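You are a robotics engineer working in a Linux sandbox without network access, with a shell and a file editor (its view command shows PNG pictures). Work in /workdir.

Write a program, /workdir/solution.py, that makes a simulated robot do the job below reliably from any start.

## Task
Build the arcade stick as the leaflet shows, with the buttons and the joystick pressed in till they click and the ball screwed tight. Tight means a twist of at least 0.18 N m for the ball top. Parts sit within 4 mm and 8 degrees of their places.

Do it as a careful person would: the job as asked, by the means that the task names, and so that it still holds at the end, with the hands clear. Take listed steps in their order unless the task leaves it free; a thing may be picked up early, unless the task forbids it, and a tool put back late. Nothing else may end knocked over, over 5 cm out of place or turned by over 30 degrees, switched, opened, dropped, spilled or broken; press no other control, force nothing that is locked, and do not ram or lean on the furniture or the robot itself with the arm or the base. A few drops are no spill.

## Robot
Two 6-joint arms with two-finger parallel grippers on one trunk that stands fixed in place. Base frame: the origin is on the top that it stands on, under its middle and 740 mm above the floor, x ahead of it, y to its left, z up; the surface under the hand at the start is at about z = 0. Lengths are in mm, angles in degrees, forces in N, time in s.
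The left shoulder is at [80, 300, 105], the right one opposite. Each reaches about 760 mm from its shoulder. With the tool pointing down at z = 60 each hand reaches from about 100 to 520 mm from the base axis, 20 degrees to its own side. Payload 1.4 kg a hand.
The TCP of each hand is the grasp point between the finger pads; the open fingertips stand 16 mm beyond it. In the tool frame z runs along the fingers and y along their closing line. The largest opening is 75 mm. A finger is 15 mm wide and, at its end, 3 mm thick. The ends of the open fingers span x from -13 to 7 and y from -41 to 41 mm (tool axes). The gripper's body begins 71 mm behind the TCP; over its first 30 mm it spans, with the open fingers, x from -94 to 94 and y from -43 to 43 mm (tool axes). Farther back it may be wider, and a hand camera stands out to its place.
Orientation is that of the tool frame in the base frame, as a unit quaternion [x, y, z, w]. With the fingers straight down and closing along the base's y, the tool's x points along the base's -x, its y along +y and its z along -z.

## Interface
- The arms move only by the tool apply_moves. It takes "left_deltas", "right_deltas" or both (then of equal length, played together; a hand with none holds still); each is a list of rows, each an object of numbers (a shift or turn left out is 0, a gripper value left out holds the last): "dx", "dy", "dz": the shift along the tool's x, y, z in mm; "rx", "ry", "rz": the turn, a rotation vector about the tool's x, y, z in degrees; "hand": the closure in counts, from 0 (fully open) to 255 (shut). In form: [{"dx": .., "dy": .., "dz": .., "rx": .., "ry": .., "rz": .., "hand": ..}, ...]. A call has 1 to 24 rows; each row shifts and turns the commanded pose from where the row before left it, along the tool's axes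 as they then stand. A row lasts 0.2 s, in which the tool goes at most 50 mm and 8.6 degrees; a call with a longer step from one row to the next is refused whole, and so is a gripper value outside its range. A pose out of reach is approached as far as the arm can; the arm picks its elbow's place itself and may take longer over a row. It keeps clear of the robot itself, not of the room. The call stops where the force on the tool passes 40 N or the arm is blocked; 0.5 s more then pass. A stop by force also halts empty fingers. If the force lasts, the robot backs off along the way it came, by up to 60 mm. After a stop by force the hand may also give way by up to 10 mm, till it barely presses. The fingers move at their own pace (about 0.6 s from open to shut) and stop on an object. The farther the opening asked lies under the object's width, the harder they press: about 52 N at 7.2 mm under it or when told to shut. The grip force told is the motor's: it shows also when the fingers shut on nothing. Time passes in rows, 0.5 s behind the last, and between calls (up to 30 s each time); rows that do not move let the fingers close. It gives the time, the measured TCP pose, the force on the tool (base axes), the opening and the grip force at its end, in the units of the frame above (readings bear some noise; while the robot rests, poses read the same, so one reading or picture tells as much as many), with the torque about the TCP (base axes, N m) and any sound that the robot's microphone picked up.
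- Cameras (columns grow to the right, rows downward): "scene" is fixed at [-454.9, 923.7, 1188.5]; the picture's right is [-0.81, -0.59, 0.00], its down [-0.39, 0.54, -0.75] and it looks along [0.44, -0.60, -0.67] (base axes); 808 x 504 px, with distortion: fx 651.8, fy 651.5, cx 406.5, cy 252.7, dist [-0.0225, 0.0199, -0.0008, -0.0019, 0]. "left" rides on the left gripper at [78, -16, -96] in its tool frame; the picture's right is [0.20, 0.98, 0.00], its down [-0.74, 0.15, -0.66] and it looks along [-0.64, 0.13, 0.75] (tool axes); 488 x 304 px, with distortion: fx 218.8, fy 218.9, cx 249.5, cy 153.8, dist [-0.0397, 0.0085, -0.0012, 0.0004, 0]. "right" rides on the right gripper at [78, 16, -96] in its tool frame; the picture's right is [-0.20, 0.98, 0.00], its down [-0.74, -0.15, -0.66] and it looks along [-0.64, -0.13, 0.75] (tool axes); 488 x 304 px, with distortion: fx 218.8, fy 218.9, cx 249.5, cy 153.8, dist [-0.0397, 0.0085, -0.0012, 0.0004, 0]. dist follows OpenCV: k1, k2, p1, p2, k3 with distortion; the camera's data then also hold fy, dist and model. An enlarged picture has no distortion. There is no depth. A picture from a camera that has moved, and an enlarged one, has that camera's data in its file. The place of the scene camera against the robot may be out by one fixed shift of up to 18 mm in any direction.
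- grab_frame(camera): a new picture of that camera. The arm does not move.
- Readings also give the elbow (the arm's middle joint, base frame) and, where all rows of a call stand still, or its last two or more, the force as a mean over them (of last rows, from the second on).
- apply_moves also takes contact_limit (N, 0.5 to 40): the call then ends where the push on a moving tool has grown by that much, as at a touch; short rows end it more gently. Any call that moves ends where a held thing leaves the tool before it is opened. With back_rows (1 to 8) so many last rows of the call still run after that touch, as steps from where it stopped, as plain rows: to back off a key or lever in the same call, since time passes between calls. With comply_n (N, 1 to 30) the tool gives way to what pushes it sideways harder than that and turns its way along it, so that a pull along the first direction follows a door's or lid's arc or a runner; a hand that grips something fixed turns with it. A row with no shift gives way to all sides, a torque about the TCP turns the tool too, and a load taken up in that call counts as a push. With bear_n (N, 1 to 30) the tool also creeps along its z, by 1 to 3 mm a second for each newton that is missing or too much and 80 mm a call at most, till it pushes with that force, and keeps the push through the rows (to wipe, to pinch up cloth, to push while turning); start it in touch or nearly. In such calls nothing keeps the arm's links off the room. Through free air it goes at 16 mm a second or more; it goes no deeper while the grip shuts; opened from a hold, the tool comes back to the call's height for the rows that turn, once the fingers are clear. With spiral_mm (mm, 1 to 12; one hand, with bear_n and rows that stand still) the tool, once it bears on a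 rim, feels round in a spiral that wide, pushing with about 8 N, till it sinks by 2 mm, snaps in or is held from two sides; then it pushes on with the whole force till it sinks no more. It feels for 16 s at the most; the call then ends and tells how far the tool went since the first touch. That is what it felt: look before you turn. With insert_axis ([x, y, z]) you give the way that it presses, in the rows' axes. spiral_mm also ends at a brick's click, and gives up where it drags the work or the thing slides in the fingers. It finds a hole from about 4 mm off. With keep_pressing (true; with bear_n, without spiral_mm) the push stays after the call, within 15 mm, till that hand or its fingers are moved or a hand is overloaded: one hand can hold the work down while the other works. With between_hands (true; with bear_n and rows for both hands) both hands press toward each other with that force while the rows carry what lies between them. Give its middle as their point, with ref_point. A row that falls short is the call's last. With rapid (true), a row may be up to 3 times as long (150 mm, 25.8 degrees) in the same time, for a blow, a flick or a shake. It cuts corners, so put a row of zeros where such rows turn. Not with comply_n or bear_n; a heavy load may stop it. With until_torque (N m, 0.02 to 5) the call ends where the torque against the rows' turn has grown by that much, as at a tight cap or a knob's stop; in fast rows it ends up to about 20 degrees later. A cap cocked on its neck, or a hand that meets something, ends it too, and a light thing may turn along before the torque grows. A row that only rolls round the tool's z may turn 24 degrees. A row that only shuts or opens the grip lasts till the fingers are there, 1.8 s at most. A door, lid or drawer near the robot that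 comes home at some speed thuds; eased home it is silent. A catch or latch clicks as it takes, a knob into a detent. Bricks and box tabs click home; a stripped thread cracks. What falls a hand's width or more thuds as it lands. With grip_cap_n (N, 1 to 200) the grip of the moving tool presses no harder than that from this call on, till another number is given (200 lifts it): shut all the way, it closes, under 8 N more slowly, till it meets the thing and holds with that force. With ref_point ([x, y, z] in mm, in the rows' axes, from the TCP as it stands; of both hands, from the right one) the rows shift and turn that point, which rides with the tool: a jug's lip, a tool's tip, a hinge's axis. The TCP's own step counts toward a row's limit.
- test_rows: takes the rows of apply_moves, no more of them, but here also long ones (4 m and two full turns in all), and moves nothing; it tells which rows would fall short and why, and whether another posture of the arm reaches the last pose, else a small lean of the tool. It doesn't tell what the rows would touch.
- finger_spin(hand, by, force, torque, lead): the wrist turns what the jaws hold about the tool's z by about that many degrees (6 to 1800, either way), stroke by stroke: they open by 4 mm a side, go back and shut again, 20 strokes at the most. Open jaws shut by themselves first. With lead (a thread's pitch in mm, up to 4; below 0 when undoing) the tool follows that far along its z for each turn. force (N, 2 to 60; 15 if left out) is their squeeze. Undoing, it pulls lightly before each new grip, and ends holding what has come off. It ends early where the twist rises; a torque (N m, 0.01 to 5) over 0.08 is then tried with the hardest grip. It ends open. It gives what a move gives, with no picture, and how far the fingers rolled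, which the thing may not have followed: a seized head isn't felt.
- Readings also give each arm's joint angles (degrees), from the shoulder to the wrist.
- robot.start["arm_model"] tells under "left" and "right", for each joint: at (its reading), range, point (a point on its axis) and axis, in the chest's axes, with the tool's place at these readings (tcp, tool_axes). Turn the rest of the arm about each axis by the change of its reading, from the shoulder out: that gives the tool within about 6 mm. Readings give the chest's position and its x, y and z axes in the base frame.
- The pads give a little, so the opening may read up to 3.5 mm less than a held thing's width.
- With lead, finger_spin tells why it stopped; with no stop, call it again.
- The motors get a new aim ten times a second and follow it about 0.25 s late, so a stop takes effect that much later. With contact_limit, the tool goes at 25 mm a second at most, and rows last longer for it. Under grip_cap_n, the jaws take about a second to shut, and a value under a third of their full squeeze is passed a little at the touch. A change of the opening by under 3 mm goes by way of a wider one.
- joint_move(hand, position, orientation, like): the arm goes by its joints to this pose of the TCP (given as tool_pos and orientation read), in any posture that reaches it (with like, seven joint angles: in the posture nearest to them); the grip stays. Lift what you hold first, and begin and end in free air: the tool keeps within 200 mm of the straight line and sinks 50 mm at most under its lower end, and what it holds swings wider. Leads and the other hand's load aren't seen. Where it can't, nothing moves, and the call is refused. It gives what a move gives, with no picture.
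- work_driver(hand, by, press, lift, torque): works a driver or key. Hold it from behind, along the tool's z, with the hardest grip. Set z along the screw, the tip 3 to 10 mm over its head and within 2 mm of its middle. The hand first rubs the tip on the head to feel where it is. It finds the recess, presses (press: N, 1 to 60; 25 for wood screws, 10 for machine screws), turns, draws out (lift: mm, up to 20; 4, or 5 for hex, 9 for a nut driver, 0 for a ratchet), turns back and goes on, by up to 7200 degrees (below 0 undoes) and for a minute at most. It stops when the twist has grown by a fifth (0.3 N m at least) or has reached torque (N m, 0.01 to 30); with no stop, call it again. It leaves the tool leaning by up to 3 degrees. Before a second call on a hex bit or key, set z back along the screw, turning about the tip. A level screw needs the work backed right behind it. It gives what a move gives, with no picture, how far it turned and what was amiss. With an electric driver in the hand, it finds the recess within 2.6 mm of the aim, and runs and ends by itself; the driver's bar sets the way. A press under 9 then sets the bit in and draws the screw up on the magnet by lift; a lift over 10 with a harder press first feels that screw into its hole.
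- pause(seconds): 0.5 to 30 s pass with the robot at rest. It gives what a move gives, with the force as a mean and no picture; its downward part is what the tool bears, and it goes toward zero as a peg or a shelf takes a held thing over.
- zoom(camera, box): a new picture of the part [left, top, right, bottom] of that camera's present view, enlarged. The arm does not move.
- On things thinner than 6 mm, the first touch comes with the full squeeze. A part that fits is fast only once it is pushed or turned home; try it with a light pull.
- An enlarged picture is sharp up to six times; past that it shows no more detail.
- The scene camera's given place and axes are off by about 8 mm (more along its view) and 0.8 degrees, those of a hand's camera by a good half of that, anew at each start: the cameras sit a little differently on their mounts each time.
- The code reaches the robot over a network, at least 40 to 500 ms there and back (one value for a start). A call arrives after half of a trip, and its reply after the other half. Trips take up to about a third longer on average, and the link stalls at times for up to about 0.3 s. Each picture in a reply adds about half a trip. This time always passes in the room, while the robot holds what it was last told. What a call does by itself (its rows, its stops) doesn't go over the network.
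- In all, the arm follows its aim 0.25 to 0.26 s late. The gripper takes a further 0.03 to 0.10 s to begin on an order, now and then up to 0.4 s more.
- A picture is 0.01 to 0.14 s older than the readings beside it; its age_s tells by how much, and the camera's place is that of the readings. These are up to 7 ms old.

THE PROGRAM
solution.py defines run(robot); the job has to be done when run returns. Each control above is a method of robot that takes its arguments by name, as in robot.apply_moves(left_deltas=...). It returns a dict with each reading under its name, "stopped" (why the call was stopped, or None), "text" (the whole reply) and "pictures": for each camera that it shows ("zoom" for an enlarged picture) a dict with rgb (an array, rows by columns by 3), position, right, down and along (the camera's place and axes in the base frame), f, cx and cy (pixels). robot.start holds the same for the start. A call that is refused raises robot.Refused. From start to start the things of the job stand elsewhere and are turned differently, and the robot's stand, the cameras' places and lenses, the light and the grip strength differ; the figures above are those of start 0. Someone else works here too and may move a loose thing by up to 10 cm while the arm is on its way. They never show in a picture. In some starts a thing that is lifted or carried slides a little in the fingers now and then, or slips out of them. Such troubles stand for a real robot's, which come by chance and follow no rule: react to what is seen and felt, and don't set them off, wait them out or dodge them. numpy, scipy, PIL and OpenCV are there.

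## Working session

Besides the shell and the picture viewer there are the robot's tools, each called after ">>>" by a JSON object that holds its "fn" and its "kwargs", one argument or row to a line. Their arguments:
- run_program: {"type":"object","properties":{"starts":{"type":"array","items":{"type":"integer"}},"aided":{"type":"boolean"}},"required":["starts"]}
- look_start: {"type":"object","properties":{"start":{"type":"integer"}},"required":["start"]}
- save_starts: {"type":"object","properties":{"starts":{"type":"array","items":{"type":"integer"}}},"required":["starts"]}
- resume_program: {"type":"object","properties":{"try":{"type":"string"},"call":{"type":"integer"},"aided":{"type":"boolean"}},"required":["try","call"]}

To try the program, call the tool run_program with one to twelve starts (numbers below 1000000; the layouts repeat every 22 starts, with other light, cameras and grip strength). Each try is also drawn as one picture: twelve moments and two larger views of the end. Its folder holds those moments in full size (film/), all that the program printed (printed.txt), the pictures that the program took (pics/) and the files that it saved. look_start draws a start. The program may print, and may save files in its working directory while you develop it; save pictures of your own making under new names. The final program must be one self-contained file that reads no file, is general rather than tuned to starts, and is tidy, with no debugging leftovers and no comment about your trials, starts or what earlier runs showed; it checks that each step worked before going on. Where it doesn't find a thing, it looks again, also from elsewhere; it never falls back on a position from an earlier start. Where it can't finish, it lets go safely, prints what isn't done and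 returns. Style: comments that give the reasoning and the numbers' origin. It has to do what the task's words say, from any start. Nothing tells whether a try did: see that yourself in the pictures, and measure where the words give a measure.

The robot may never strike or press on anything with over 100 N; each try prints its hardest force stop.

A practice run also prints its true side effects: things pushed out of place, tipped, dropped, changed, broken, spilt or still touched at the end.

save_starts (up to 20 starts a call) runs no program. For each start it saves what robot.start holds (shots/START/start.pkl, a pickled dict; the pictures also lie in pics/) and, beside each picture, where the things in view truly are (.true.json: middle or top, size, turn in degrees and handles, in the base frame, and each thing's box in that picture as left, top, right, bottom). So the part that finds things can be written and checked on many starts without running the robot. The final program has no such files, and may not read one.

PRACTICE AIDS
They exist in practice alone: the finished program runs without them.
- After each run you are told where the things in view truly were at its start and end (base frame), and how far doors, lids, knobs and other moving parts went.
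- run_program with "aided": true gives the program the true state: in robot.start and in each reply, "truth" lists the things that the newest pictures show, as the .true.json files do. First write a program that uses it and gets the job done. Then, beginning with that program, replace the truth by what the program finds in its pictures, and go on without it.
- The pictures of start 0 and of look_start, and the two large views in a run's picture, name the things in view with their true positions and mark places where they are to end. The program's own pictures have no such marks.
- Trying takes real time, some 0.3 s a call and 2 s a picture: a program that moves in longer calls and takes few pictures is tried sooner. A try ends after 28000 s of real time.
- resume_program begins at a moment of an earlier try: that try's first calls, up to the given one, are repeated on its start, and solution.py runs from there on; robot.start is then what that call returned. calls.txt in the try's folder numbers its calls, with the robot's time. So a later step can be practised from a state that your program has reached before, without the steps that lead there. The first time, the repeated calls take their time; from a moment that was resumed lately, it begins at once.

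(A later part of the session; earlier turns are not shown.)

```bash
cd /workdir; cat src/g_bench.py src/h_plan.py
```

```text
# ---------------------------------------------------------------- what is known of the bench

# From this many pixels a mm on, a picture tells a red button from the ball and a standing
# part from a fallen one.
SURE = 0.9


@dataclass(eq=False)
class Part:
    """A loose part, and how sharp the picture was that it is known from."""
    kind: Kind
    frame: np.ndarray
    sharpness: float

    @property
    def middle(self):
        return middle_of(self.kind, self.frame)

    @property
    def fallen(self):
        return tilt_of(self.frame) > 45 * DEGREE

    @property
    def bodies(self):
        return [carry(self.frame, piece.points) for piece in self.kind.pieces]

    @property
    def on_stand(self):
        return self.kind is WASHER and abs(self.frame[2, 3] - STAND_HEIGHT) < 1


def as_seen(view, kind, frame):
    """From within 20 degrees of straight above, the red button and the ball have the same outline."""
    middle = middle_of(kind, frame)
    alike = kind in (BALL, BUTTONS["red"]) and unit(view.eye - middle)[2] > np.cos(20 * DEGREE)
    return Part(kind, frame, SURE / 3 if alike else view.sharpness(middle))


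class Bench:
    def __init__(self, arms):
        self.arms = arms
        self.case, self.case_known = None, False
        self.leaflet = None
        self.filled = 0         # so many seats hold their parts, fastened or not
        self.done = 0           # so many of those have been made fast and checked
        self.loose = []
        self.stand = None       # the pose of the washer's stand
        self.stand_hints = 0    # what the pictures so far tell of how it is turned
        self.tumbled = set()    # the kinds of which a part has fallen
        self.shunned = []       # arms and poses of their tools in which a step has failed
        self.looks_due = 8      # how many looks to spend on parts that are missing but not needed yet
        # Spots of the table, and for each the chance that a part there is still unnoticed.
        self.spots = block(np.arange(0, 641, 40), np.arange(-880, 481, 40), (15,))
        self.unnoticed = np.ones(len(self.spots))
        # The wall on the right leaves room for the arm as it starts, and for the parts.
        self.wall = min(arms[1].base[1] - 145, np.vstack(arm_bodies(arms[1], arms[1].q))[:, 1].min() - 5)
        self.border = -np.inf   # left of this job's parts, the things of other jobs may stand

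    def other(self, arm):
        return self.arms[1 - self.arms.index(arm)]

    def parts(self, kind):
        return [part for part in self.loose if part.kind is kind]

    def complete(self):
        wanted = [seat.kind for seat in SEATS[self.filled:]]
        return all(len(self.parts(kind)) == wanted.count(kind) for kind in KINDS)

    def seated(self):
        return [Part(seat.kind, self.case @ shift(*seat.place), SURE) for seat in SEATS[:self.filled]]

    # ---- room

    def floor(self, point):
        """The height of what lies under a point: the table or the case."""
        return CASE_HEIGHT * (np.abs(carry(inverse(self.case), [point])[0, :2]) < CASE_HALF).all()

    def leaflets(self, out):
        """Where the leaflets are or may be, given that there is room for a part at the point `out`.

        They stand at least 480 mm out.  Only this job's leaflet is measured; a part as far out
        stands 70 mm or more beside those of other jobs, which are on the left.
        """
        def board(frame, *ys):
            return solid(frame, (0, FAR), ys, (0, LEAFLET_HEIGHT))

        if self.leaflet is None:
            return [board(leaning(max(480, out[0] + 25)), -FAR, FAR)]
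        left = max(self.leaflet[1, 3] + LEAFLET_HALF, out[1] + 70 if out[0] + 25 > 480 else -FAR)
        return [board(self.leaflet @ shift(x=-3), -LEAFLET_HALF - 2, LEAFLET_HALF + 2),
                board(leaning(max(540, out[0] + 25)), -FAR, FAR), board(leaning(480), left, FAR)]

    def solids(self, arm, out=np.zeros(3), without=None):
        """All that this arm has to keep clear of on a way out to the point `out`, the other arm parked."""
        other = self.other(arm)
        found = arm_solids(other, parked(other)) + foot_solids(other) + [
            solid(np.eye(4), (-FAR, FAR), (-FAR, self.wall), (-FAR, FAR)),
            post(np.eye(4), 50, 0, 48), rod((0, 0, 30), (-164, 0, 534), 24)]   # the mast between the arms
        found += [] if self.stand is None else [post(self.stand, 22, 0, STAND_HEIGHT)]
        found += self.leaflets(out if self.case is not None else np.zeros(3))
        if self.case is not None:
            found.append(solid(self.case, *np.outer(CASE_HALF, (-1, 1)), (-CASE_HEIGHT, 0)))
            for part in self.loose + self.seated():
                found += part_solids(part.kind, part.frame) if part is not without else []
        return found

    def free_spots(self, kind, without=None):
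        """Spots of the table that were seen and have room for this part and the fingers."""
        solids = self.solids(self.arms[0], without=without) + foot_solids(self.arms[0])
        room = gap(np.pad(self.spots, ((0, 0), (0, 1)))[:, None], solids)
        own = (self.spots[:, 0] > 120) & (self.spots[:, 1] < max(self.border, self.case[1, 3] + CASE_HALF[0]))
        return self.spots[(room > min(kind.radius + 28, 59)) & (self.unnoticed < 0.3) & own]

    # ---- what a look would show

    def sharpness(self, arm, q, points):
        """How many pixels a mm at each point would get from each posture; 0 where it would not show."""
        view, cameras = View(arm.link.start["pictures"][arm.side], arm), arm.tool_for(q) @ arm.mount
        local = carry(inverse(cameras), points)
        pixels = local[..., :2] / np.maximum(local[..., 2:], 1) * view.focal + view.centre
        shown = view.within(pixels, 20) & (sample(view.cover(margin=10), np.clip(pixels, -9, 9999)) == 0)
        if self.case is not None:
            eyes = place_of(cameras)[:, None]
            crossing = points + (eyes - points) * (CASE_HEIGHT - points[:, 2:]) / (eyes[..., 2:] - points[:, 2:])
            for point in (points, crossing):
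                shown &= (points[:, 2] >= CASE_HEIGHT) | (np.abs(carry(inverse(self.case), point)[..., :2]) > CASE_HALF).any(-1)
        return shown * view.focal[0] / length(local)

    def chances(self, arm, q):
        """The chance that a look from each posture notices a part at each spot."""
        return 0.7 * np.clip((self.sharpness(arm, q, self.spots) - 0.35) / 0.35, 0, 1)

    def gains(self, arm, q):
        """How much a look from each posture promises.  The parts are laid out within half a metre of the case."""
        likely = self.unnoticed * np.exp(-(apart(self.spots, place_of(self.case)) / 450) ** 4)
        doubtful = np.reshape([part.middle for part in self.loose if part.sharpness < SURE], (-1, 3))
        extra = (self.sharpness(arm, q, doubtful) > 0.5).sum(1) if len(doubtful) else 0
        return self.chances(arm, q) @ likely + 1.5 * extra

    def expect_near(self, point, spread):
        self.unnoticed = np.maximum(self.unnoticed, 4 / (1 + (apart(self.spots, point) / spread) ** 2) ** 1.5)

    def lose(self, kind, point, spread):
        self.tumbled.add(kind)
        self.looks_due = 6
        self.expect_near(point, spread)
        for part in self.loose:
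            if part.kind.colour == kind.colour:   # it may have been mistaken for another
                part.sharpness = min(part.sharpness, SURE / 2)

    # ---- what a look has shown

    def cover(self, view, *bodies):
        other = self.other(view.arm)
        return view.cover(arm_bodies(other, parked(other)) + list(bodies))

    def sight_case(self, view, mask, off=5.0):
        """The case's pose as this picture shows it, or None.  A case that has been moved is followed."""
        pieces, scale = case_pieces(self.filled, self.done), view.focal[0] / max(130, view.eye[2])
        found = fit(view, self.case, pieces, [off] * 3 + [0.6 * DEGREE] * 3, max(2, off * scale), view.tool, mask)
        clear = shown_share(view, self.case, pieces, mask) > 0.3 and view.sharpness(place_of(self.case)) > 0.55
        # Moved by one hole's pitch, a third of the case's outlines would still find an edge.
        if found.support < 0.6 or found.count < 80:
            if not clear or found.support >= 0.6:
                return None
            near, found = found.support > 0.45, find_case(view, self.filled, self.done, mask)
            if not found:
                self.case_known &= near
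                return None
        seen = upright(*found.pose[:2, 3], CASE_HEIGHT, yaw_of(found.pose))
        moved = untwist(inverse(self.case) @ seen)
        if clear:
            self.case_known = True
            if length(moved[:2]) > 5 or abs(moved[5]) > 1.5 * DEGREE:
                print("dev: case moved", moved * [1, 1, 1, 57, 57, 57], found.support, found.count)  # dev
                self.case = seen
        return found.pose

    def detect(self, view):
        """The loose parts in this picture, as (kind, pose)."""
        wanted = {seat.kind for seat in SEATS[self.filled:]}
        seated = [body for part in self.seated() for body in part.bodies]
        levels = [(0.0, [case_body(self.case)])]
        if self.tumbled & wanted:
            levels.append((CASE_HEIGHT, [carry(self.case, piece.points) for piece in label_pieces()[1:]]))
        found = []
        for floor, hiding in levels:
            mask = self.cover(view, *seated, *hiding)
            here = find_coloured(view, wanted, self.tumbled, floor, mask)
            here += find_joysticks(view, floor, mask) if JOYSTICK in wanted else []
            here += find_washers(view, (floor,) if floor else (0, STAND_HEIGHT), mask) if WASHER in wanted else []
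            for kind, frame in here:
                if kind in (self.tumbled & wanted if floor else wanted) and self.floor(middle_of(kind, frame)) == floor:
                    found.append((kind, frame))
        return found

    def hiding(self, view, part):
        """A mask of all that may be in front of a part."""
        nearer = [other for other in self.loose + self.seated()
                  if length(other.middle - view.eye) < length(part.middle - view.eye) - 15]
        bodies = [body for other in nearer for body in other.bodies]
        return self.cover(view, *bodies, *([] if self.floor(part.middle) else [case_body(self.case)]))

    def recheck(self, view, part):
        """A known part that this picture hasn't turned up for sure: it is fitted anew, or forgotten if it is gone."""
        mask = self.hiding(view, part)
        if view.sharpness(part.middle) > SURE and shown_share(view, part.frame, part.kind.pieces, mask) > 0.75:
            found = refit(view, part.kind, part.frame, mask, 6)
            if found.support > 0.6:
                part.frame = found.pose
                part.sharpness = max(part.sharpness, as_seen(view, part.kind, part.frame).sharpness)
            else:
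                print("dev: gone", part.kind.name, part.middle, found.support)  # dev
                self.loose.remove(part)
                self.expect_near(part.middle, 70)

    def take_in(self, view):
        """Brings what is known up to date with a picture."""
        self.sight_case(view, self.cover(view))
        if not self.case_known:
            return
        found = [as_seen(view, kind, frame) for kind, frame in self.detect(view)]
        for new in found:
            same = [part for part in self.loose if apart(part.middle, new.middle) <= 22]
            if all(new.sharpness > min(part.sharpness, SURE) for part in same):
                self.loose = [part for part in self.loose if part not in same] + [new]
            if new.on_stand:
                self.sight_stand(view, new.frame)
        for part in [part for part in self.loose if part not in found]:
            self.recheck(view, part)
        for part in self.loose:
            if not part.fallen and part.kind not in self.tumbled:
                self.wall, self.border = min(self.wall, part.middle[1] - 62), max(self.border, part.middle[1])

    def sight_stand(self, view, washer):
        moved = self.stand is None or apart(place_of(self.stand), place_of(washer)) > 22
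        hints = stand_hints(view, washer, self.cover(view, case_body(self.case)))
        self.stand_hints = hints + (0 if moved else self.stand_hints)
        self.stand = upright(*washer[:2, 3], 0, STAND_YAWS[self.stand_hints.argmax()])

    def askew(self, part, tools):
        """How far grips on the washer are from closing across its stand.  From 26 degrees on they would take it along."""
        return np.abs(wrap(yaw_of(tools) - yaw_of(self.stand), np.pi)) if part.on_stand else 0.0
# ---------------------------------------------------------------- choosing grips

QUARTER = 12   # so many of the yaws that are tried make a quarter turn
YAWS = np.arange(4 * QUARTER) * 90 * DEGREE / QUARTER
# Leaning outward the hand reaches farther, leaning inward nearer to its own column.  At the
# ends of this range the camera and the fingers' roots come within 10 mm of the table.
PITCHES = np.array([0, 6, 12, 18, 26, 34, 42, -4, -8, -12, -15, -19, -28, -36]) * DEGREE
# A leaning hand sees and presses less well.
LEANING_COSTS = (PITCHES / (14 * DEGREE)) ** 2
STOPOVER_COST = 5.0
JAW_ROOM = 14.0   # the fingers come down this much wider than the part
Plan = namedtuple("Plan", "cost arm part tool direct")


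def tip_height(tools):
    return carry(tools, [(-6.1, 0, 16), (6.5, 0, 16)])[..., 2].min(-1)


def grips_on(kind, frame, yaws=YAWS, floor=0.0, grip=None):
    """The tool's poses, by pitch and yaw, that hold a part at `grip` along its axis."""
    rotation = hand_turn(yaws + yaw_of(frame)[..., None, None], PITCHES[:, None])
    point = (place_of(frame) + (grip or kind.grip) * frame[..., :3, 2])[..., None, None, :]
    tools = pose(rotation, point - rotation[..., 2] * (16 - kind.below))
    # Where the fingertips would meet the floor, the grip is less deep.
    return tools @ upright(0, 0, np.maximum(floor + 1.5 - tip_height(tools), 0) / rotation[..., 2, 2])


def pose_costs(bench, arm, tools, rises, opening, without=None):
    """How bad each pose of the tool is, taken at these heights above itself; infinite where it won't do."""
    q, found = arm.solve(np.array([shift(z=rise) @ tools for rise in rises]))
    costs, usable = np.full(tools.shape[:-2], np.inf), found.all(0)
    if usable.any():
        places = place_of(tools).reshape(-1, 3)
        solids = bench.solids(arm, places[places[:, 0].argsort()[len(places) // 2]], without)
        other, spheres = bench.other(arm), hand_spheres(opening)
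        # The hand comes down from above, so it has to fit past the parked one there too.
        overhead = gap(carried(shift(z=90) @ tools[usable], spheres), arm_solids(other, parked(other))) - 5
        room = np.minimum(clearance(arm, q[:, usable], solids, spheres).min(0), overhead)
        slack, elbow = arm.range_left(q[:, usable]).min(0), q[:, usable, 2].min(0) / DEGREE
        # Little room, a joint near its end, a far turned wrist and a nearly straight elbow all count.
        costs[usable] = (np.where(room > -3, 4 * np.exp(-room / 5) + 24 / (1 + np.exp(room)), np.inf)
                         + np.exp(-slack / (3 * DEGREE)) + 12 * np.exp(-slack / DEGREE)
                         + 0.1 * q[0, usable, 5] ** 2 + 10 * np.exp(-elbow / 20) + 8 * np.exp((25 - elbow) / 6))
    for failed in (tool for other, tool in bench.shunned if other is arm):
        # Within about 40 mm or 25 degrees of a pose that has failed, the same is to be feared.
        costs += 8 * np.exp(-(length(Arm.difference(tools, failed) * [1, 1, 1, 90, 90, 90]) / 40) ** 2)
    return costs


def taking_costs(bench, arm, kind, tools, without):
    return pose_costs(bench, arm, tools, (0, 25), kind.width + JAW_ROOM, without)


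def seating_costs(bench, arm, seat, tools):
    return pose_costs(bench, arm, tools, (seat.stop, seat.entry + 8), seat.kind.width + 7)


def seat_grips(bench, seat):
    return grips_on(seat.kind, bench.case @ shift(*seat.place))


def stopovers(bench, arms, seat):
    """Spots to set a part down, what going on from each to its seat costs, and each arm's costs there."""
    spots = level(bench.free_spots(seat.kind))
    reaches = np.array([apart(spots, arm.base) for arm in arms])
    spots = spots[((reaches > 200) & (reaches < 460)).any(0)]
    spots = spots[np.argsort(apart(spots, place_of(bench.case)))][:72:3]
    grips = grips_on(seat.kind, upright(*spots.T, np.zeros(len(spots))), YAWS[::4])
    onward, there = np.full(len(spots), np.inf), {}
    for arm in arms:
        there[arm] = taking_costs(bench, arm, seat.kind, grips, None).min(-1)
        seating = seating_costs(bench, arm, seat, seat_grips(bench, seat)).min(-1) + LEANING_COSTS
        onward = np.minimum(onward, (there[arm] + seating).min(-1))
    return spots, onward, there


def swung(held, yaws):
    """The tool's turns, by pitch and yaw, in which a held part might be set down.

    The pitches lie 6 degrees apart and include the one at which the part is most upright.
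    """
    best = np.arctan2(-held[0, 2], -held[2, 2])
    pitches = np.arange(PITCHES.min() + (best - PITCHES.min() + 1e-6) % (6 * DEGREE), PITCHES.max() + 1e-4, 6 * DEGREE)
    return pose(hand_turn(yaws, pitches[:, None]), np.zeros(3))


def settle(kind, frames):
    """The tilt to which a part falls when it is let go in these poses, and how bad that is.

    Let go at 0.7 of its tipping angle, it is as well off laid on its side for another try.
    """
    tilts = tilt_of(frames)
    if kind is SLEEVE:
        tilts = np.minimum(tilts, np.pi - tilts)   # it stands on either end
    rests = np.array([0] + [tilt for tilt, _ in kind.fallen])
    costs = 12 * ((tilts[..., None] - rests) / (0.7 * np.arctan2(kind.radius, kind.height / 2))) ** 2 + 8 * rests
    return rests[costs.argmin(-1)], costs.min(-1)


def righting_grips(bench, arm, part):
    """Grips on a part that has fallen over, and their costs.

    The hand takes it leaning one way and sets it down leaning the other, which turns it by up to
    78 degrees.  A button with no room at its sides is taken by its ends and moved to a free spot.
    """
    kind, lying = part.kind, abs(part.frame[2, 2]) < 0.5
    yaws = YAWS[::2 * QUARTER if kind is SLEEVE else QUARTER] if lying else YAWS[::2]
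    tools = grips_on(kind, part.frame, yaws, bench.floor(part.middle), kind.height / 2)
    left = [settle(kind, swung(held, np.zeros(1)) @ held)[1].min()
            for held in (inverse(tools) @ part.frame).reshape(-1, 4, 4)]
    return tools, taking_costs(bench, arm, kind, tools, part) + np.reshape(left, tools.shape[:2])


def plan(bench, arms, seat):
    """Which arm takes which part how, and whether it can bring it straight to the seat."""
    kind, plans, takes = seat.kind, [], []

    def choose(arm, part, tools, costs, direct):
        best = np.unravel_index(costs.argmin(), costs.shape)
        plans.append(Plan(costs[best], arm, part, tools[best], direct))

    # Round parts go in turned any way, the joystick by quarter turns.
    classes = QUARTER if kind is JOYSTICK else 1
    for arm in arms:
        seating = seating_costs(bench, arm, seat, seat_grips(bench, seat))
        seating = np.tile(seating.reshape(len(PITCHES), -1, classes).min(1), len(YAWS) // classes)
        for part in bench.parts(kind):
            if part.fallen:
                tools, costs = righting_grips(bench, arm, part)
                choose(arm, part, tools, costs + 2 * STOPOVER_COST, False)
                continue
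            tools = grips_on(kind, part.frame, YAWS, bench.floor(part.middle))
            # With the fingertips near the floor, a leaning hand holds by their corners only.
            shallow = tip_height(tools) < bench.floor(part.middle) + 2
            costs = taking_costs(bench, arm, kind, tools, part) + 4 * shallow * LEANING_COSTS[:, None]
            askew = bench.askew(part, tools) / (10 * DEGREE)
            costs += np.where(askew < 2.2, askew ** 2, np.inf) + 2 * (part.sharpness < SURE)
            takes.append((arm, part, tools, costs))
            choose(arm, part, tools, costs + seating + LEANING_COSTS[:, None], True)
    if takes and min(each.cost for each in plans) > STOPOVER_COST + 3:
        _, onward, there = stopovers(bench, arms, seat)
        for arm, part, tools, costs in takes:
            rest = (there[arm] + onward[:, None]).min(0, initial=np.inf) + STOPOVER_COST + LEANING_COSTS / 4
            choose(arm, part, tools, costs + rest[:, None], False)
    best = min(plans, key=lambda each: each.cost)
    if best.cost == np.inf:
        raise Setback(f"no grip brings the {kind.name} to its seat")
    return best


def plan_put_down(bench, arms, arm, seat, held):
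    """The tool's pose in which to let go of a held part, so that it can best be taken again for its seat."""
    kind = seat.kind
    spots, onward, _ = stopovers(bench, arms, seat)
    turns = swung(held, YAWS[::2])
    rests, costs = settle(kind, turns @ held)
    near_best = costs[:, 0] < costs.min() + 13
    turns, rests, costs = turns[near_best], rests[near_best], costs[near_best]
    frames, outline = turns @ held, np.vstack([piece.points for piece in kind.pieces])
    # The washer has to fall the last bit, since the fingertips reach below it.
    lowest = np.minimum(carry(frames, outline)[..., 2].min(-1), tip_height(turns) - 1)
    tools = pose(turns[..., :3, :3], spots[:, None, None] - level(middle_of(kind, frames)) - lowest[..., None] * UP)
    costs = costs + taking_costs(bench, arm, kind, tools, None) + np.minimum(onward, 50)[:, None, None]
    # A part that is left lying had best lie across the arm: sideways the wrist can lean anywhere.
    costs += 3 * (rests > 0) * np.abs(np.einsum("pyk,sk->spy", frames[..., :3, 2], unit(level(spots - arm.base))))
    if costs.min(initial=np.inf) == np.inf:
        raise Setback("there is no place to set it down")
    return tools[np.unravel_index(costs.argmin(), costs.shape)]
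```

```bash
cd /workdir; cat src/i_scout.py src/z_dev.py dev/at.py
```

```text
# ---------------------------------------------------------------- getting about and looking

Load = namedtuple("Load", "kind held")   # `held` is the part's pose in the tool's frame


class Scout:
    """Moves the arms through free air, one at a time, and finds out where things are."""

    def __init__(self, robot):
        self.link = Link(robot)
        self.arms = [Arm(self.link, side) for side in ("left", "right")]
        self.bench = Bench(self.arms)
        self.arm, self.load = self.arms[0], None
        self.calibrated = []

    def riders(self, opening):
        spheres = hand_spheres(opening)
        return np.vstack([spheres, load_spheres(*self.load)]) if self.load else spheres

    def travel(self, goal, opening=None):
        arm = self.arm
        solids = self.bench.solids(arm, max(place_of(arm.tool), place_of(arm.tool_for(goal)), key=lambda place: place[0]))
        arm.follow(route(arm, goal, solids, self.riders(max(arm.opening, opening or 0))), 32.0, opening)

    def hover(self, tool, rise, opening=None):
        """Travels to so high above a pose of the tool."""
        postures = climb(self.arm, tool, tool[2, 3] + rise)
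        if not len(postures):
            raise Setback(f"the {self.arm.side} arm cannot get above {place_of(tool).round()}")
        self.travel(postures[-1], opening)

    def lift(self, rise, opening=None, wait=0):
        arm = self.arm
        arm.follow(np.vstack([arm.q, climb(arm, arm.tool, arm.tool[2, 3] + rise)]), 10.0, opening, wait)

    def park(self):
        if np.abs(self.arm.q - parked(self.arm)).max() > 5 * DEGREE:
            self.travel(parked(self.arm))

    def use(self, arm):
        if arm is not self.arm:
            self.park()
            self.arm = arm

    def look(self, around=None, reach=65.0):
        """A picture of the hand's camera; with `around`, enlarged to `reach` mm about that point."""
        arm = self.arm
        if around is None:
            return View(arm.read_picture(self.link.call("grab_frame", camera=arm.side)["pictures"][arm.side]), arm)
        whole = View(self.link.start["pictures"][arm.side], arm)
        half = np.minimum(reach * whole.sharpness(around) * np.array([1.6, 1]), whole.size / 2 - 1)
        middle = np.clip(whole.pixels(around), half, whole.size - half)
        box = np.r_[middle - half, middle + half].round().astype(int).tolist()
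        return View(arm.read_picture(self.link.call("zoom", camera=arm.side, box=box)["pictures"]["zoom"]), arm)

    def cover(self, view):
        """What the arms and the load hide."""
        bodies = Part(self.load.kind, view.tool @ self.load.held, SURE).bodies if self.load else []
        return self.bench.cover(view, *bodies)

    def viewpoints(self, arm):
        """Free postures to look from, high enough for an arm that is not calibrated yet."""
        spots = block((180, 260, 340), (140, 175), (4, 14, 28))   # reach, height and pitch
        targets = pose(hand_turn(0, spots[:, 2] * DEGREE), level(arm.base) + np.insert(spots[:, :2], 1, 0, 1))
        bent, found = arm.solve(targets)
        turns = block(np.arange(-80, 101, 20), (-14, 0, 14), np.arange(-105, 106, 35)) * DEGREE
        q = np.repeat(bent[found], len(turns), 0)
        q[:, [0, 4, 5]] = np.tile(turns + [0, 90 * DEGREE, 0], (found.sum(), 1))
        return q[clearance(arm, q, self.bench.solids(arm), self.riders(FULL_OPENING)) > 30]

    # ---- the case, and the arms' errors

    def case_worth(self, arm, q, case):
        marks = carry(case, [(*seat.place[:2], 0) for seat in SNAP_SEATS] + [(-120, 60, 0), (-60, 60, 0)])
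        return np.minimum(self.bench.sharpness(arm, q, marks), 0.8).mean(1)

    def case_views(self, count):
        """Pictures of where the case is thought to be, from postures that differ as much as they can."""
        arm, bench = self.arm, self.bench
        options, used = self.viewpoints(arm), []
        for number in range(count):
            # Till it has been seen, the table in front of the arm is searched from left to right.
            case = upright(300, -100 - 150 * (number % 3), CASE_HEIGHT) if bench.case is None else bench.case
            worth = self.case_worth(arm, options, case)
            good = options[worth >= (0.75 if used else 0.97) * worth.max()]
            novelty = np.min([length((good - q) * [1, 1, 1, 1, 1.5, 0.5]) for q in used + [arm.q]], 0)
            used.append(good[novelty.argmax() if used else novelty.argmin()])
            try:
                self.travel(used[-1], None if self.load else FULL_OPENING)
            except Setback:
                continue
            yield self.look()

    def sightings_of_case(self, wanted, views):
        sightings = []
        for view in self.case_views(wanted + 5):
            views.append(view)
            found = find_case(view, 0, 0, view.cover(), (-20, 0, 20))
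            if found:
                sightings.append((view, found))
                self.bench.case = upright(*found.pose[:2, 3], CASE_HEIGHT, yaw_of(found.pose))
            if len(sightings) == wanted:
                break
        return sightings

    def calibrate(self):
        """Finds the cameras' mounts by the fingers, and the arms' errors by the case seen from many postures."""
        bench, (left, right), fingers, views = self.bench, self.arms, [], []
        for self.arm in self.arms:
            view = self.look(place_of(self.arm.tool), 50)
            fingers.append((view, find_fingers(view)))
            self.arm.mount = inverse(fingers[-1][1].pose) @ view.camera
        self.arm = left
        for _ in range(3):
            self.use(right)
            sightings = self.sightings_of_case(6, views)
            if len(sightings) < 3:
                continue
            # The left arm is left out where the case, and so its parts, are too far for it to see well.
            if self.case_worth(left, self.viewpoints(left), bench.case).max() > 0.45:
                self.use(left)
                sightings += self.sightings_of_case(6, views)
                # One more look by the first arm shows whether the case has been moved meanwhile.
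                self.use(right)
                sightings += self.sightings_of_case(1, views)
            bench.case, misfits = calibrate(self.arms, sightings, fingers)
            misfits = np.array([misfits[view] for view, _ in sightings])
            self.note("misfits", str(misfits), len(views), [found.support for _, found in fingers])  # dev
            self.calibrated = [arm for arm in self.arms if sum(view.arm is arm for view, _ in sightings) >= 3]
            if misfits[-1] < 3 and (misfits > 3).sum() < 2:
                break
        if not self.calibrated:
            raise Setback("the case was not found")
        bench.case_known, case = True, bench.case
        views = [view for view in views if view.arm in self.calibrated]
        for view in views:
            view.locate()
            bench.take_in(view)
            bench.unnoticed *= 1 - bench.chances(view.arm, view.q[None])[0]
        bench.case, bench.case_known = case, True
        right.room_outside = bench.wall < right.base[1] - 220
        bench.leaflet = find_leaflet(views, [bench.cover(view, case_body(case)) for view in views], case)

    def find_case_again(self):
        for arm in [self.arm] if self.load else sorted(self.calibrated, key=lambda arm: arm is not self.arm):
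            self.use(arm)
            for view in self.case_views(6):
                self.bench.sight_case(view, self.cover(view))
                if self.bench.case_known:
                    return
        raise Setback("the case was not found again")

    # ---- the parts

    def survey(self):
        """Takes in what shows from here, and looks closely at all doubtful parts."""
        bench, view = self.bench, self.look()
        bench.take_in(view)
        if not bench.case_known:
            raise Setback("the case is not where it was")
        mask = self.cover(view)
        for part in list(bench.loose):
            doubtful = part.sharpness < SURE and view.sharpness(part.middle) > 0.45
            if part in bench.loose and doubtful and view.shows(part.middle[None], mask)[0]:
                part.sharpness += 0.1   # so a part that shows badly is not looked at for ever
                bench.take_in(self.look(part.middle))

    def search(self, satisfied, looks):
        """Looks round, each time from where most is to be gained, till `satisfied` tells so."""
        bench = self.bench
        for _ in range(looks):
            if satisfied():
                break
            choices = []
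            for arm in self.calibrated:
                q = self.viewpoints(arm)
                # A look costs about as much time as turning a joint by 2 rad, a change of arms as much again.
                effort = 2 + np.abs(q - arm.q).max(1) + 2 * (arm is not self.arm)
                gains = bench.gains(arm, q) / effort
                choices.append((gains.max(), arm, q[gains.argmax()]))
            gain, arm, q = max(choices, key=lambda choice: choice[0])
            self.note("search", arm.side, round(gain, 2), len(bench.loose))  # dev
            bench.unnoticed *= 1 - bench.chances(arm, q[None])[0]
            self.use(arm)
            self.travel(q, FULL_OPENING)
            self.survey()
        return satisfied()


# ================================================================ development only
import base64, io, pickle, sys, time, traceback, zlib
np.set_printoptions(precision=1, suppress=True, linewidth=220)


class Log:
    def __init__(s, robot, start=None):
        s.r = robot; s.start = start or robot.start; s.Refused = robot.Refused; s.calls = []; s.t = 0; s.truth = {}; s.base = 0

    def __getattr__(s, n):
        def f(**k):
            if len(s.calls) > 1050: raise RuntimeError('dev: too many calls')
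            try:
                r = getattr(s.r, n)(**k)
            except s.r.Refused as e:
                s.calls.append((n, k, str(e))); raise
            s.t = r.get('time_s', s.t)
            c = dict(r)
            if 'pictures' in c:
                c['pictures'] = {a: dict(p, rgb=cv2.imencode('.png', np.ascontiguousarray(p['rgb']))[1]) for a, p in c['pictures'].items() if n in ('zoom', 'grab_frame')}
            s.calls.append((n, k, c))
            snd = [l for l in r['text'].split('\n') if not l.startswith(('time_s', 'left_', 'right_', 'chest', 'taken', 'truth')) and 'allow a turn' not in l and 'stops so far' not in l]
            if n not in ('zoom', 'grab_frame') and (snd or r['stopped']):
                print(f'   [{s.base + len(s.calls)}] {n}:', ' | '.join(snd)[:200])
            return r
        return f

    def save(s):
        pickle.dump((s.start, s.calls), open('log.pkl', 'wb'))


def shared(robot):
    g = globals()
    table = {n: g[n] for n in g if isinstance(g[n], type) and g[n].__module__ == Job.__module__}
    table.update({k.name: k for k in KINDS}, robot=robot)
    return table


def dump_state(job, extra=None):
    names = {id(v): k for k, v in shared(job.link.robot).items()}

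    class P(pickle.Pickler):
        def persistent_id(s, o):
            return names.get(id(o), 'none' if isinstance(o, View) else None)
    f = io.BytesIO()
    start = {k: v for k, v in job.link.robot.start.items() if k != 'pictures'}
    start['pictures'] = {k: dict(p, rgb=np.zeros_like(p['rgb']) + 128) for k, p in job.link.robot.start['pictures'].items() if k != 'scene'}
    keep = job.link.start; job.link.start = start
    P(f).dump((start, job, extra, job.link.robot.base + len(job.link.robot.calls)))
    job.link.start = keep
    return zlib.compress(f.getvalue())


def load_state(robot, data):
    table = shared(robot)

    class U(pickle.Unpickler):
        def persistent_load(s, k):
            return table.get(k)
    robot.start, job, extra, robot.base = U(io.BytesIO(zlib.decompress(data))).load()
    return job, extra


def checkpoint(job, name, extra=None):
    n = job.link.robot.base + len(job.link.robot.calls)
    open(f'ck_{n:04d}_{name}.bin', 'wb').write(dump_state(job, extra))


def dev_note(self, what, *a):
    head = f'{self.link.robot.t:6.1f} [{self.link.robot.base + len(self.link.robot.calls)}] {what}'
    if a and isinstance(a[0], View):
        v, f, was = a[:3]
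        d = Arm.difference(was, f.pose)
        print(head, '%.2f n %d' % (f.support, f.count), d * [1, 1, 1, 57.3, 57.3, 57.3], *a[3:])
    elif a and np.shape(a[0]) == (6,):
        print(head, a[0] * [1, 1, 1, 57.3, 57.3, 57.3], *a[1:], 'F', self.arm.force)
    else:
        print(head, *a)


Scout.note = dev_note
real_run = run
NOTES = open('notes.txt', 'w', buffering=1)
shown = print


def print(*a, **k):
    shown(*a, file=NOTES)
    if isinstance(a[0], str) and a[0].startswith(('The ', 'Giving', 'Not done', 'cpu', 'Traceback')):
        shown(str(a[0])[:110] if a[0][0] != 'T' or a[0][1] == 'h' else a[0][-500:], *a[1:])


"""at(run, n) -> job as of the last checkpoint with the arms read up to call n, the View of that call (if any), its truth."""
import glob,pickle,sys,types,cv2,numpy as np
def current():
    src=''.join(open(f).read() for f in sorted(glob.glob('/workdir/src/[a-z]_*.py')))
    m=types.ModuleType('sol'); sys.modules['sol']=m; open('/workdir/tmp/all.py','w').write(src); exec(compile(src,'/workdir/tmp/all.py','exec'),m.__dict__); return m.__dict__
G=current(); globals().update({k:v for k,v in G.items() if not k.startswith('__')})
np.set_printoptions(precision=2,suppress=True,linewidth=200)
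_logs={}
def log_of(run):
    d=glob.glob(f'/workdir/runs/{run}*')[0]
    if d not in _logs:
        if len(_logs)>2: _logs.clear()
        _logs[d]=pickle.load(open(d+'/log.pkl','rb'))
    return d,*_logs[d]
class R: pass
def side_of(k): return k.get('hand') or k.get('camera') or ('left' if 'left_deltas' in k else 'right' if 'right_deltas' in k else None)
def view_of(job,call):
    n,k,r=call; p=list(r['pictures'].values())[0]
    return View(dict(p,rgb=cv2.imdecode(p['rgb'],1)),job.arms[k['camera']=='right'])
def walk(run,n):
    """yields (number, job, call) from the last checkpoint before n on"""
    d,start,calls=log_of(run); cks=sorted(glob.glob(d+'/ck_*.bin')); ck=([c for c in cks if int(c.split('ck_')[1][:4])<n] or cks[:1])[-1]
    r=R(); job,_=load_state(r,open(ck,'rb').read()); r.t=0; r.calls=[]; side=None
    for i,(name,k,rep) in enumerate(calls,1):
        side=side_of(k) or side
        if side: job.arm=job.arms[side=='right']
        if i<n-40: continue
        if not isinstance(rep,str) and 'left_tool_pos' in rep: job.arm.read(rep)
        if i>=n: yield i,job,(name,k,rep)
def at(run,n):
    i,job,call=next(walk(run,n))
    return job,(view_of(job,call) if call[0] in('zoom','grab_frame') else None),call[2].get('truth')
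def show(v,k=1,gain=200): return cv2.resize(np.clip(v.image*gain,0,255).astype(np.uint8),None,fx=k,fy=k,interpolation=cv2.INTER_CUBIC)
def draw(im,view,frame,pieces,k=1,mask=None):
    P,N,T,W,E=trace(view,frame,pieces,view.cover() if mask is None else mask)
    if len(P)>1:
        px=view.pixels(carry(frame,P)); off,st=find_edges(view,px,N,T,E,2)
        for u,ok in zip(px,(st>.012)&(abs(off)<1.1)): cv2.circle(im,tuple(((u+.5)*k-.5).round().astype(int).tolist()),1,(0,255,0) if ok else (255,0,255),-1)
    return im
def outline(im,mask,k=1):
    for c in cv2.findContours(mask,cv2.RETR_LIST,cv2.CHAIN_APPROX_SIMPLE)[0]: cv2.polylines(im,[((c+.5)*k).astype(np.int32)],True,(255,255,0),1)
    return im
def sheet(ims,cols,name='/workdir/tmp/a.png'):
    h=max(i.shape[0] for i in ims); w=max(i.shape[1] for i in ims); W=np.zeros((h*((len(ims)+cols-1)//cols),w*cols,3),np.uint8)
    for n,i in enumerate(ims): W[n//cols*h:n//cols*h+i.shape[0],n%cols*w:n%cols*w+i.shape[1]]=i
    cv2.imwrite(name,W[...,::-1])
```

```bash
cd /workdir; for s in 142 141; do echo == $s; grep -n "SETBACK\|^The \|Giving\|Not done" runs/030_start$s/notes.txt | head -20; done; tail -60 runs/030_start141/notes.txt | cut -c1-170
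```

```text
== 142
62:The green button: the fingers closed to 0.0 mm.
63: 302.7 [137] SETBACK
188:The shaft sleeve: no grip brings the shaft sleeve to its seat.
189: 690.0 [356] SETBACK
190:The shaft sleeve: no grip brings the shaft sleeve to its seat.
191: 696.5 [357] SETBACK
192:The shaft sleeve: no grip brings the shaft sleeve to its seat.
193: 701.2 [358] SETBACK
194:The shaft sleeve: no grip brings the shaft sleeve to its seat.
195: 705.5 [359] SETBACK
196:The shaft sleeve: no grip brings the shaft sleeve to its seat.
197: 709.6 [360] SETBACK
198:The shaft sleeve: no grip brings the shaft sleeve to its seat.
199: 713.8 [361] SETBACK
200:The shaft sleeve: no grip brings the shaft sleeve to its seat.
201: 717.9 [362] SETBACK
202:The shaft sleeve: no grip brings the shaft sleeve to its seat.
203: 721.7 [363] SETBACK
204:Giving up: the shaft sleeve could not be fitted.
205:Not done: shaft sleeve, ball top
== 141
216:The ball top: it is not in its seat.
217: 634.4 [419] SETBACK
246:The ball top: it was not found.
247: 801.4 [477] SETBACK
251:The ball top: it is not in its seat.
252: 806.7 [481] SETBACK
281:The ball top: it was not found.
282: 971.6 [539] SETBACK
286:The ball top: it is not in its seat.
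287: 976.9 [543] SETBACK
311:The ball top: it is not in its seat.
312:1071.7 [618] SETBACK
343:The ball top: it is not in its seat.
344:1209.6 [707] SETBACK
368:The ball top: it is not in its seat.
369:1307.0 [782] SETBACK
370:Giving up: the ball top could not be fitted.
371:Not done: ball top
1074.2 [619] search right 7.83 0
1079.2 [621] search right 5.24 0
1083.7 [623] search right 4.24 0
1089.9 [625] search right 2.58 0
1094.9 [627] search right 1.83 0
1100.9 [629] search right 1.49 0
1107.8 [631] search right 1.13 0
1114.5 [633] search right 0.94 0
1120.8 [635] search right 0.83 0
1127.1 [637] search right 0.62 0
1133.0 [639] search right 0.72 0
1138.9 [642] --- ball top right 3.0 True [ 141.4 -273.5   68. ] pitch 4 tilt 0
1143.7 [645] seen [3.1 2.2 0.3] [-0.1 -0.   0.3] 2.3 0.87
1148.3 [647] gripped [-2.6 -3.4  1.1 -1.1  0.7 -0.1] 32.5 F [ 0.3 -2.4  4.1]
1150.8 [649] held 0.80 n 28 [ 2.5 -0.9 -1.5 -0.   0.   0. ]
1150.8 [649] case [ 0.7 -0.6 -0.2 -0.6 -0.  -0.3] F [1.  0.8 1.2]
1152.6 [651] held 0.57 n 32 [ 0.  -0.3 -0.  -0.  -0.  -0. ]
1152.6 [651] case [ 0.4  0.2  0.4 -0.5  0.  -0.1] F [0.  0.6 0.8]
1152.6 [651] seen [ 0.2  0.1 15.6  0.3 -0.2 -0.2] F [0.  0.6 0.8]
1152.6 [651] trimmed [ 0.2  0.1 15.6  0.3 -0.2 -0.2] F [0.  0.6 0.8]
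1158.6 [657] tap [ 1.7  0.3 -3.6  0.   0.   0. ] [3.5 0. ] F [0.8 0.2 9.6]
1166.2 [665] tap [-2.2  0.7 -2.9  0.   0.   0. ] [-0.2  0. ] F [1.2 0.1 9.2]
1173.8 [673] tap [-1.9  0.4 -2.6  0.   0.   0. ] [-0.2 -0.2] F [1.7 0.1 8.8]
1181.3 [681] tap [-1.4  0.4 -2.7  0.   0.   0. ] [-0.2 -0.2] F [ 2.4 -0.3  9.1]
1189.0 [689] tap [-1.7 -0.2 -2.4  0.   0.   0. ] [ 0.  -0.5] F [ 3.  -0.2  9.2]
1196.5 [697] tap [ 2.5 -0.  -4.4  0.   0.   0. ] [ 0.2 -0.5] F [-1.2  0.3 15.8]
1204.2 [705] tap [ 6.3  2.3 -8.2  0.   0.   0. ] [ 0.2 -0.5] F [3.7 0.8 6.9]
1204.2 [705] sunk [ 6.5  1.6  2.8  4.6 24.7 -0.2] F [3.7 0.8 6.9]
1209.6 [707] case [ 0.2  0.2 -0.2  0.3 -0.  -0.3] F [1.  0.8 2. ]
1209.6 [707] seated 0.05 n 4 [-0.7  0.3 -0.9 -0.1 -0.2  0. ] [0.25, 0.22, 0.18] 0.1
The ball top: it is not in its seat.
1209.6 [707] SETBACK
1211.7 [708] search right 7.59 0
1217.1 [710] search right 5.21 0
1221.7 [712] search right 4.31 0
1228.5 [714] search right 2.55 0
1233.6 [716] search right 1.81 0
1239.0 [719] --- ball top right 1.7 True [ 237.1 -247.8   68. ] pitch 0 tilt 0
1245.0 [722] seen [ 0.1  0.8 -1. ] [ 0.5  0.2 -1. ] 2.3 1.0
1249.6 [724] gripped [ 0.9  0.   1.1  0.2 -0.3 -0.2] 32.2 F [0.1 0.1 2.3]
1252.1 [726] held 0.89 n 32 [-0.9 -0.2  0.2 -0.  -0.  -0. ]
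1252.1 [726] case [-0.2  0.1 -0.6 -0.2  0.1 -0.2] F [1.1 0.2 0.7]
1253.9 [728] held 0.81 n 46 [-1.3  0.6  2.4  0.   0.  -0. ]
1253.9 [728] case [ 0.9  0.6 -0.  -0.  -0.1 -0. ] F [ 1.1 -0.6  1.5]
1253.9 [728] seen [-1.6  0.  18.9 -0.2 -0.  -0.1] F [ 1.1 -0.6  1.5]
1257.8 [732] trimmed [ 0.4 -0.6 13.7 -1.5  1.7 -0.1] F [-0.1 -0.3 -0.4]
1265.4 [740] tap [ 2.6 -0.5 -0.7  0.   0.   0. ] [3.5 0. ] F [ 1.  -0.1 12.2]
1273.0 [748] tap [-0.8 -0.3  0.1  0.   0.   0. ] [0. 0.] F [ 2.4 -0.4 12.4]
1280.5 [756] tap [0.3 0.1 0.  0.  0.  0. ] [0.8 0.5] F [ 3.2 -0.2 12.1]
1288.1 [764] tap [-0.9  1.1  0.5  0.   0.   0. ] [-0.5  1.5] F [ 4.5 -0.8 11.9]
1295.7 [772] tap [ 0.  -1.4 -0.1  0.   0.   0. ] [ 0.8 -1.5] F [ 4.9 -0.4 10.7]
1303.2 [780] tap [ 6.4  2.5 -9.1  0.   0.   0. ] [1.2 1.2] F [2.3 0.6 2.3]
1303.2 [780] sunk [  4.2   5.4   1.9 -14.3  28.8  -0.3] F [2.3 0.6 2.3]
1307.0 [782] case [-0.6  0.3  0.4  0.4  0.1 -0.3] F [ 0.4  0.7 -1.6]
1307.0 [782] seated 0.08 n 6 [ 0.6 -0.3  1.9  0.1  0.1 -0. ] [0.33, 0.34, 0.35] 0.06
The ball top: it is not in its seat.
1307.0 [782] SETBACK
Giving up: the ball top could not be fitted.
Not done: ball top
cpu 270
```

```bash
cd /workdir; cat src/c_vision.py
```

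```text
# ---------------------------------------------------------------- pictures and edge fitting

def camera_pose(picture):
    axes = np.column_stack([picture["right"], picture["down"], picture["along"]])
    return pose(Rotation.from_matrix(axes).as_matrix(), picture["position"])


def sample(image, pixels):
    pixels = np.asarray(pixels, np.float32)
    grid = pixels.reshape(len(pixels), -1, 2)
    values = cv2.remap(image, grid[..., 0], grid[..., 1], cv2.INTER_LINEAR, borderMode=cv2.BORDER_REPLICATE)
    return values.reshape(pixels.shape[:-1] + image.shape[2:])


class View:
    """A picture of a hand's camera, with the posture that it was taken in."""

    def __init__(self, picture, arm):
        self.arm, self.q, self.way, self.opening = arm, arm.q, arm.way, arm.opening
        image = cv2.GaussianBlur(np.asarray(picture["rgb"], np.float32), (0, 0), 0.7)
        # The brightest greys (table, paper or case) give the white point and the level.
        least = image[::3, ::3].reshape(-1, 3)
        order = np.argsort(least.min(1))
        white = least[order[int(0.75 * len(order)):int(0.95 * len(order))]].mean(0)
        self.image = image / np.maximum(white, 1)
        self.size = np.array(image.shape[1::-1])
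        self.focal = np.array([picture["f"], picture.get("fy", picture["f"])])
        self.centre = np.array([picture["cx"], picture["cy"]])
        self.distortion = np.array(picture.get("dist", np.zeros(5)), float)
        self.locate()

    def locate(self):
        self.tool = self.arm.tool_for(self.q, self.way)
        self.camera = self.tool @ self.arm.mount
        self.eye = place_of(self.camera)

    def depth(self, points):
        return (points - self.eye) @ self.camera[:3, 2]

    def sharpness(self, points):
        """Pixels per mm."""
        return self.focal[0] / length(points - self.eye)

    def pixels(self, points):
        local = (np.asarray(points, float) - self.eye) @ self.camera[:3, :3]
        x, y = np.moveaxis(local[..., :2] / np.maximum(local[..., 2:], 1), -1, 0)
        k1, k2, p1, p2 = self.distortion[:4]
        r2 = np.minimum(x * x + y * y, 3)   # the lens model holds only within the picture
        gain = 1 + k1 * r2 + k2 * r2 * r2
        cross = 2 * np.clip(x * y, -2, 2)
        bent = [x * gain + p1 * cross + p2 * (r2 + 2 * np.minimum(x * x, 3)),
                y * gain + p2 * cross + p1 * (r2 + 2 * np.minimum(y * y, 3))]
        return np.stack(bent, -1) * self.focal + self.centre

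    def on_plane(self, pixels, z):
        flat = (np.reshape(pixels, (-1, 1, 2)) - self.centre) / self.focal
        flat = cv2.undistortPoints(flat, np.eye(3), self.distortion).reshape(-1, 2)
        rays = np.column_stack([flat, np.ones(len(flat))]) @ self.camera[:3, :3].T
        return self.eye + rays * ((z - self.eye[2]) / np.minimum(rays[:, 2:], -1e-3))

    def within(self, pixels, border=3):
        return ((pixels > border) & (pixels < self.size - 1 - border)).all(-1)

    def hull(self, points):
        """The corners of a convex body's outline: their numbers, pixels and the sides' normals."""
        pixels = self.pixels(points)
        numbers = cv2.convexHull(pixels.astype(np.float32), returnPoints=False)[:, 0]
        corners = pixels[numbers]
        sides = np.roll(corners, -1, 0) - corners
        return numbers, corners, unit(sides[:, ::-1] * [1, -1])

    def cover(self, bodies=(), margin=3):
        """A mask of what the hand, and these convex bodies, hide."""
        mask = np.zeros(self.size[::-1], np.uint8)
        for body in [carry(self.tool, piece.points) for piece in hand_pieces(self.opening)] + list(bodies):
            if (self.depth(body) > 5).all():
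                cv2.fillConvexPoly(mask, np.clip(self.hull(body)[1], -9999, 9999).round().astype(np.int32), 1)
        return cv2.dilate(mask, np.ones((2 * margin + 1,) * 2, np.uint8))

    def shows(self, points, mask):
        pixels = self.pixels(points)
        return self.within(pixels) & (self.depth(points) > 20) & (sample(mask, pixels) == 0)


# A convex piece of a model.  `tint` is the direction in RGB in which its inside differs
# from what lies around it, None where it only hides other pieces.  A `solid` piece hides
# all outlines that run inside its own, a flat one only those below it.  `wall` is the depth
# of a hole's wall.  A patch on a side shows only from where it `faces`.  `either` is how
# much an edge counts that is only lighter or darker, as on bare metal.
Piece = namedtuple("Piece", "points tint solid wall faces either", defaults=(True, 0.0, None, 0.0))
DARK, GREY = -np.ones(3) / 3, np.zeros(3)
Fit = namedtuple("Fit", "pose information support count")


def hand_pieces(opening):
    """The fingers and the gripper's body in the tool's frame, as measured from the side."""
    pieces = [Piece(block((-94, 7), (-70, 70), (-64, -90)), None)]
    for side in (-1, 1):
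        def cut(z, back, thick):
            inner = side * opening / 2
            front = 6.5 if z > 0 else 7.0
            return [(front, inner, z), (front, inner + side * thick, z), (back, inner, z), (back, inner + side, z)]

        tip, bend, waist = cut(16, -6.1, 2.7), cut(-11.8, -27.4, 7.2), cut(-30, -39.9, 14.8)
        root = cut(-52, -80, 25) + cut(-70, -94, 25)
        pieces += [Piece(np.array(tip + bend), DARK), Piece(np.array(bend + waist), DARK),
                   Piece(np.array(waist + root), None)]
    return pieces


def trace(view, frame, pieces, mask):
    """Points on the visible outlines of a model, with normals, tints and weights."""
    hulls = [view.hull(carry(frame, piece.points)) for piece in pieces]
    eye, found = carry(inverse(frame), [view.eye])[0], []
    for piece, (numbers, corners, normals) in zip(pieces, hulls):
        if piece.tint is None or not view.within(corners, -40).any():
            continue
        if piece.faces is not None and unit(eye - piece.points[0]) @ piece.faces < 0.3:
            continue
        sides = length(np.roll(corners, -1, 0) - corners)
        along = np.r_[0, np.cumsum(sides)]
        count = int(np.clip(along[-1] / 3, 12, 140))
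        marks = (np.arange(count) + 0.5) * along[-1] / count
        side = np.searchsorted(along, marks) - 1
        share = ((marks - along[side]) / sides[side])[:, None]
        points = piece.points[numbers[side]] * (1 - share) + piece.points[np.roll(numbers, -1)[side]] * share
        normals, weights = normals[side], np.ones(count)
        pixels = view.pixels(carry(frame, points))
        if piece.wall:
            # On the far side the wall shows, so the dark begins lower and less sharply.
            far = ((view.pixels(carry(frame, points - piece.wall * UP)) - pixels) * normals).sum(1) < 0
            points[far, 2] -= piece.wall
            weights[far] = 0.25
        keep = view.shows(carry(frame, points), mask)
        for other, (_, other_corners, other_normals) in zip(pieces, hulls):
            above = other.faces is None and other.points[:, 2].min() > piece.points[:, 2].max() + 0.5
            if other is not piece and (other.solid or above):
                keep &= ((pixels @ other_normals.T) - (other_corners * other_normals).sum(1)).max(1) > 0.7
        found.append(np.column_stack([points, normals, np.tile(piece.tint, (count, 1)), weights,
                                      np.full(count, piece.either)])[keep])
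    found = np.vstack(found + [np.zeros((0, 10))])
    return found[:, :3], found[:, 3:5], found[:, 5:8], found[:, 8], found[:, 9]


def find_edges(view, pixels, normals, tints, either, reach):
    """How far along each normal the nearest strong edge lies, and how strong it is."""
    offsets = np.arange(-reach - 1, reach + 1.01, 0.5)
    profiles = sample(view.image, pixels[:, None] + normals[:, None] * offsets[:, None])
    steps = profiles[:, :-2] - profiles[:, 2:]
    slopes = np.einsum("nkc,nc->nk", steps, tints) + either[:, None] * np.abs(steps.mean(2))
    before, middle, after = slopes[:, :-2], slopes[:, 1:-1], slopes[:, 2:]
    scores = middle * (middle >= before) * (middle >= after) * np.exp(-0.5 * (offsets[2:-2] / reach) ** 2)
    best = np.arange(len(pixels)), scores.argmax(1)
    bow = np.minimum(before[best] - 2 * middle[best] + after[best], -1e-9)
    between = np.clip(0.5 * (before[best] - after[best]) / bow, -0.5, 0.5)
    return offsets[2:-2][best[1]] + 0.5 * between, np.where(scores[best] > 0, middle[best], 0)


def fit(view, frame, pieces, spread, reach, pivot=None, mask=None):
    """Moves a model from `frame` till its outlines lie on the picture's edges.

    `spread` tells how far it may be off (three shifts, three turns, in the axes of the
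    pose `pivot`), `reach` how many pixels to search at first.  The result's support is
    the share of the outline that found an edge.
    """
    pivot = frame if pivot is None else pivot
    mask = view.cover() if mask is None else mask
    local = inverse(pivot) @ frame
    # The seventh unknown is how much blur and gamma thicken all shapes, in pixels.
    prior = np.diag(1 / np.r_[spread, 0.15] ** 2)
    state = np.zeros(7)
    while True:
        frame = pivot @ twist(state) @ local
        points, normals, tints, weights, either = trace(view, frame, pieces, mask)
        if len(points) < 8:
            return Fit(frame, prior[:6, :6], 0.0, 0)
        pixels = view.pixels(carry(frame, points))
        offsets, strength = find_edges(view, pixels, normals, tints, either, reach)
        edges = pixels + normals * offsets[:, None]
        strong = strength > 0.012   # about three times the grain of a picture
        for _ in range(4):
            nudges = np.vstack([np.zeros(6), np.diag([0.05] * 3 + [2e-4] * 3)])
            moved = view.pixels(carry(pivot @ twist(state[:6] + nudges) @ local, points))
            gaps = ((edges - moved) * normals).sum(-1) - state[6]
            slopes = np.column_stack([(gaps[0] - gaps[1:]).T / nudges.sum(0), np.ones(len(points))])
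            # Neighbouring points err together, so each counts as good to half a pixel only.
            trust = weights * strong / (0.25 + (gaps[0] * 2.5 / reach) ** 2)
            information = slopes.T @ (slopes * trust[:, None]) + prior
            state = state + np.linalg.solve(information, slopes.T @ (trust * gaps[0]) - prior @ state)
        if reach <= 2:
            good = strong & (np.abs(gaps[0]) < 0.9)
            return Fit(pivot @ twist(state) @ local, inverse(inverse(information)[:6, :6]),
                       weights[good].sum() / weights.sum(), int(good.sum()))
        reach = max(2.0, reach * 0.6)
```

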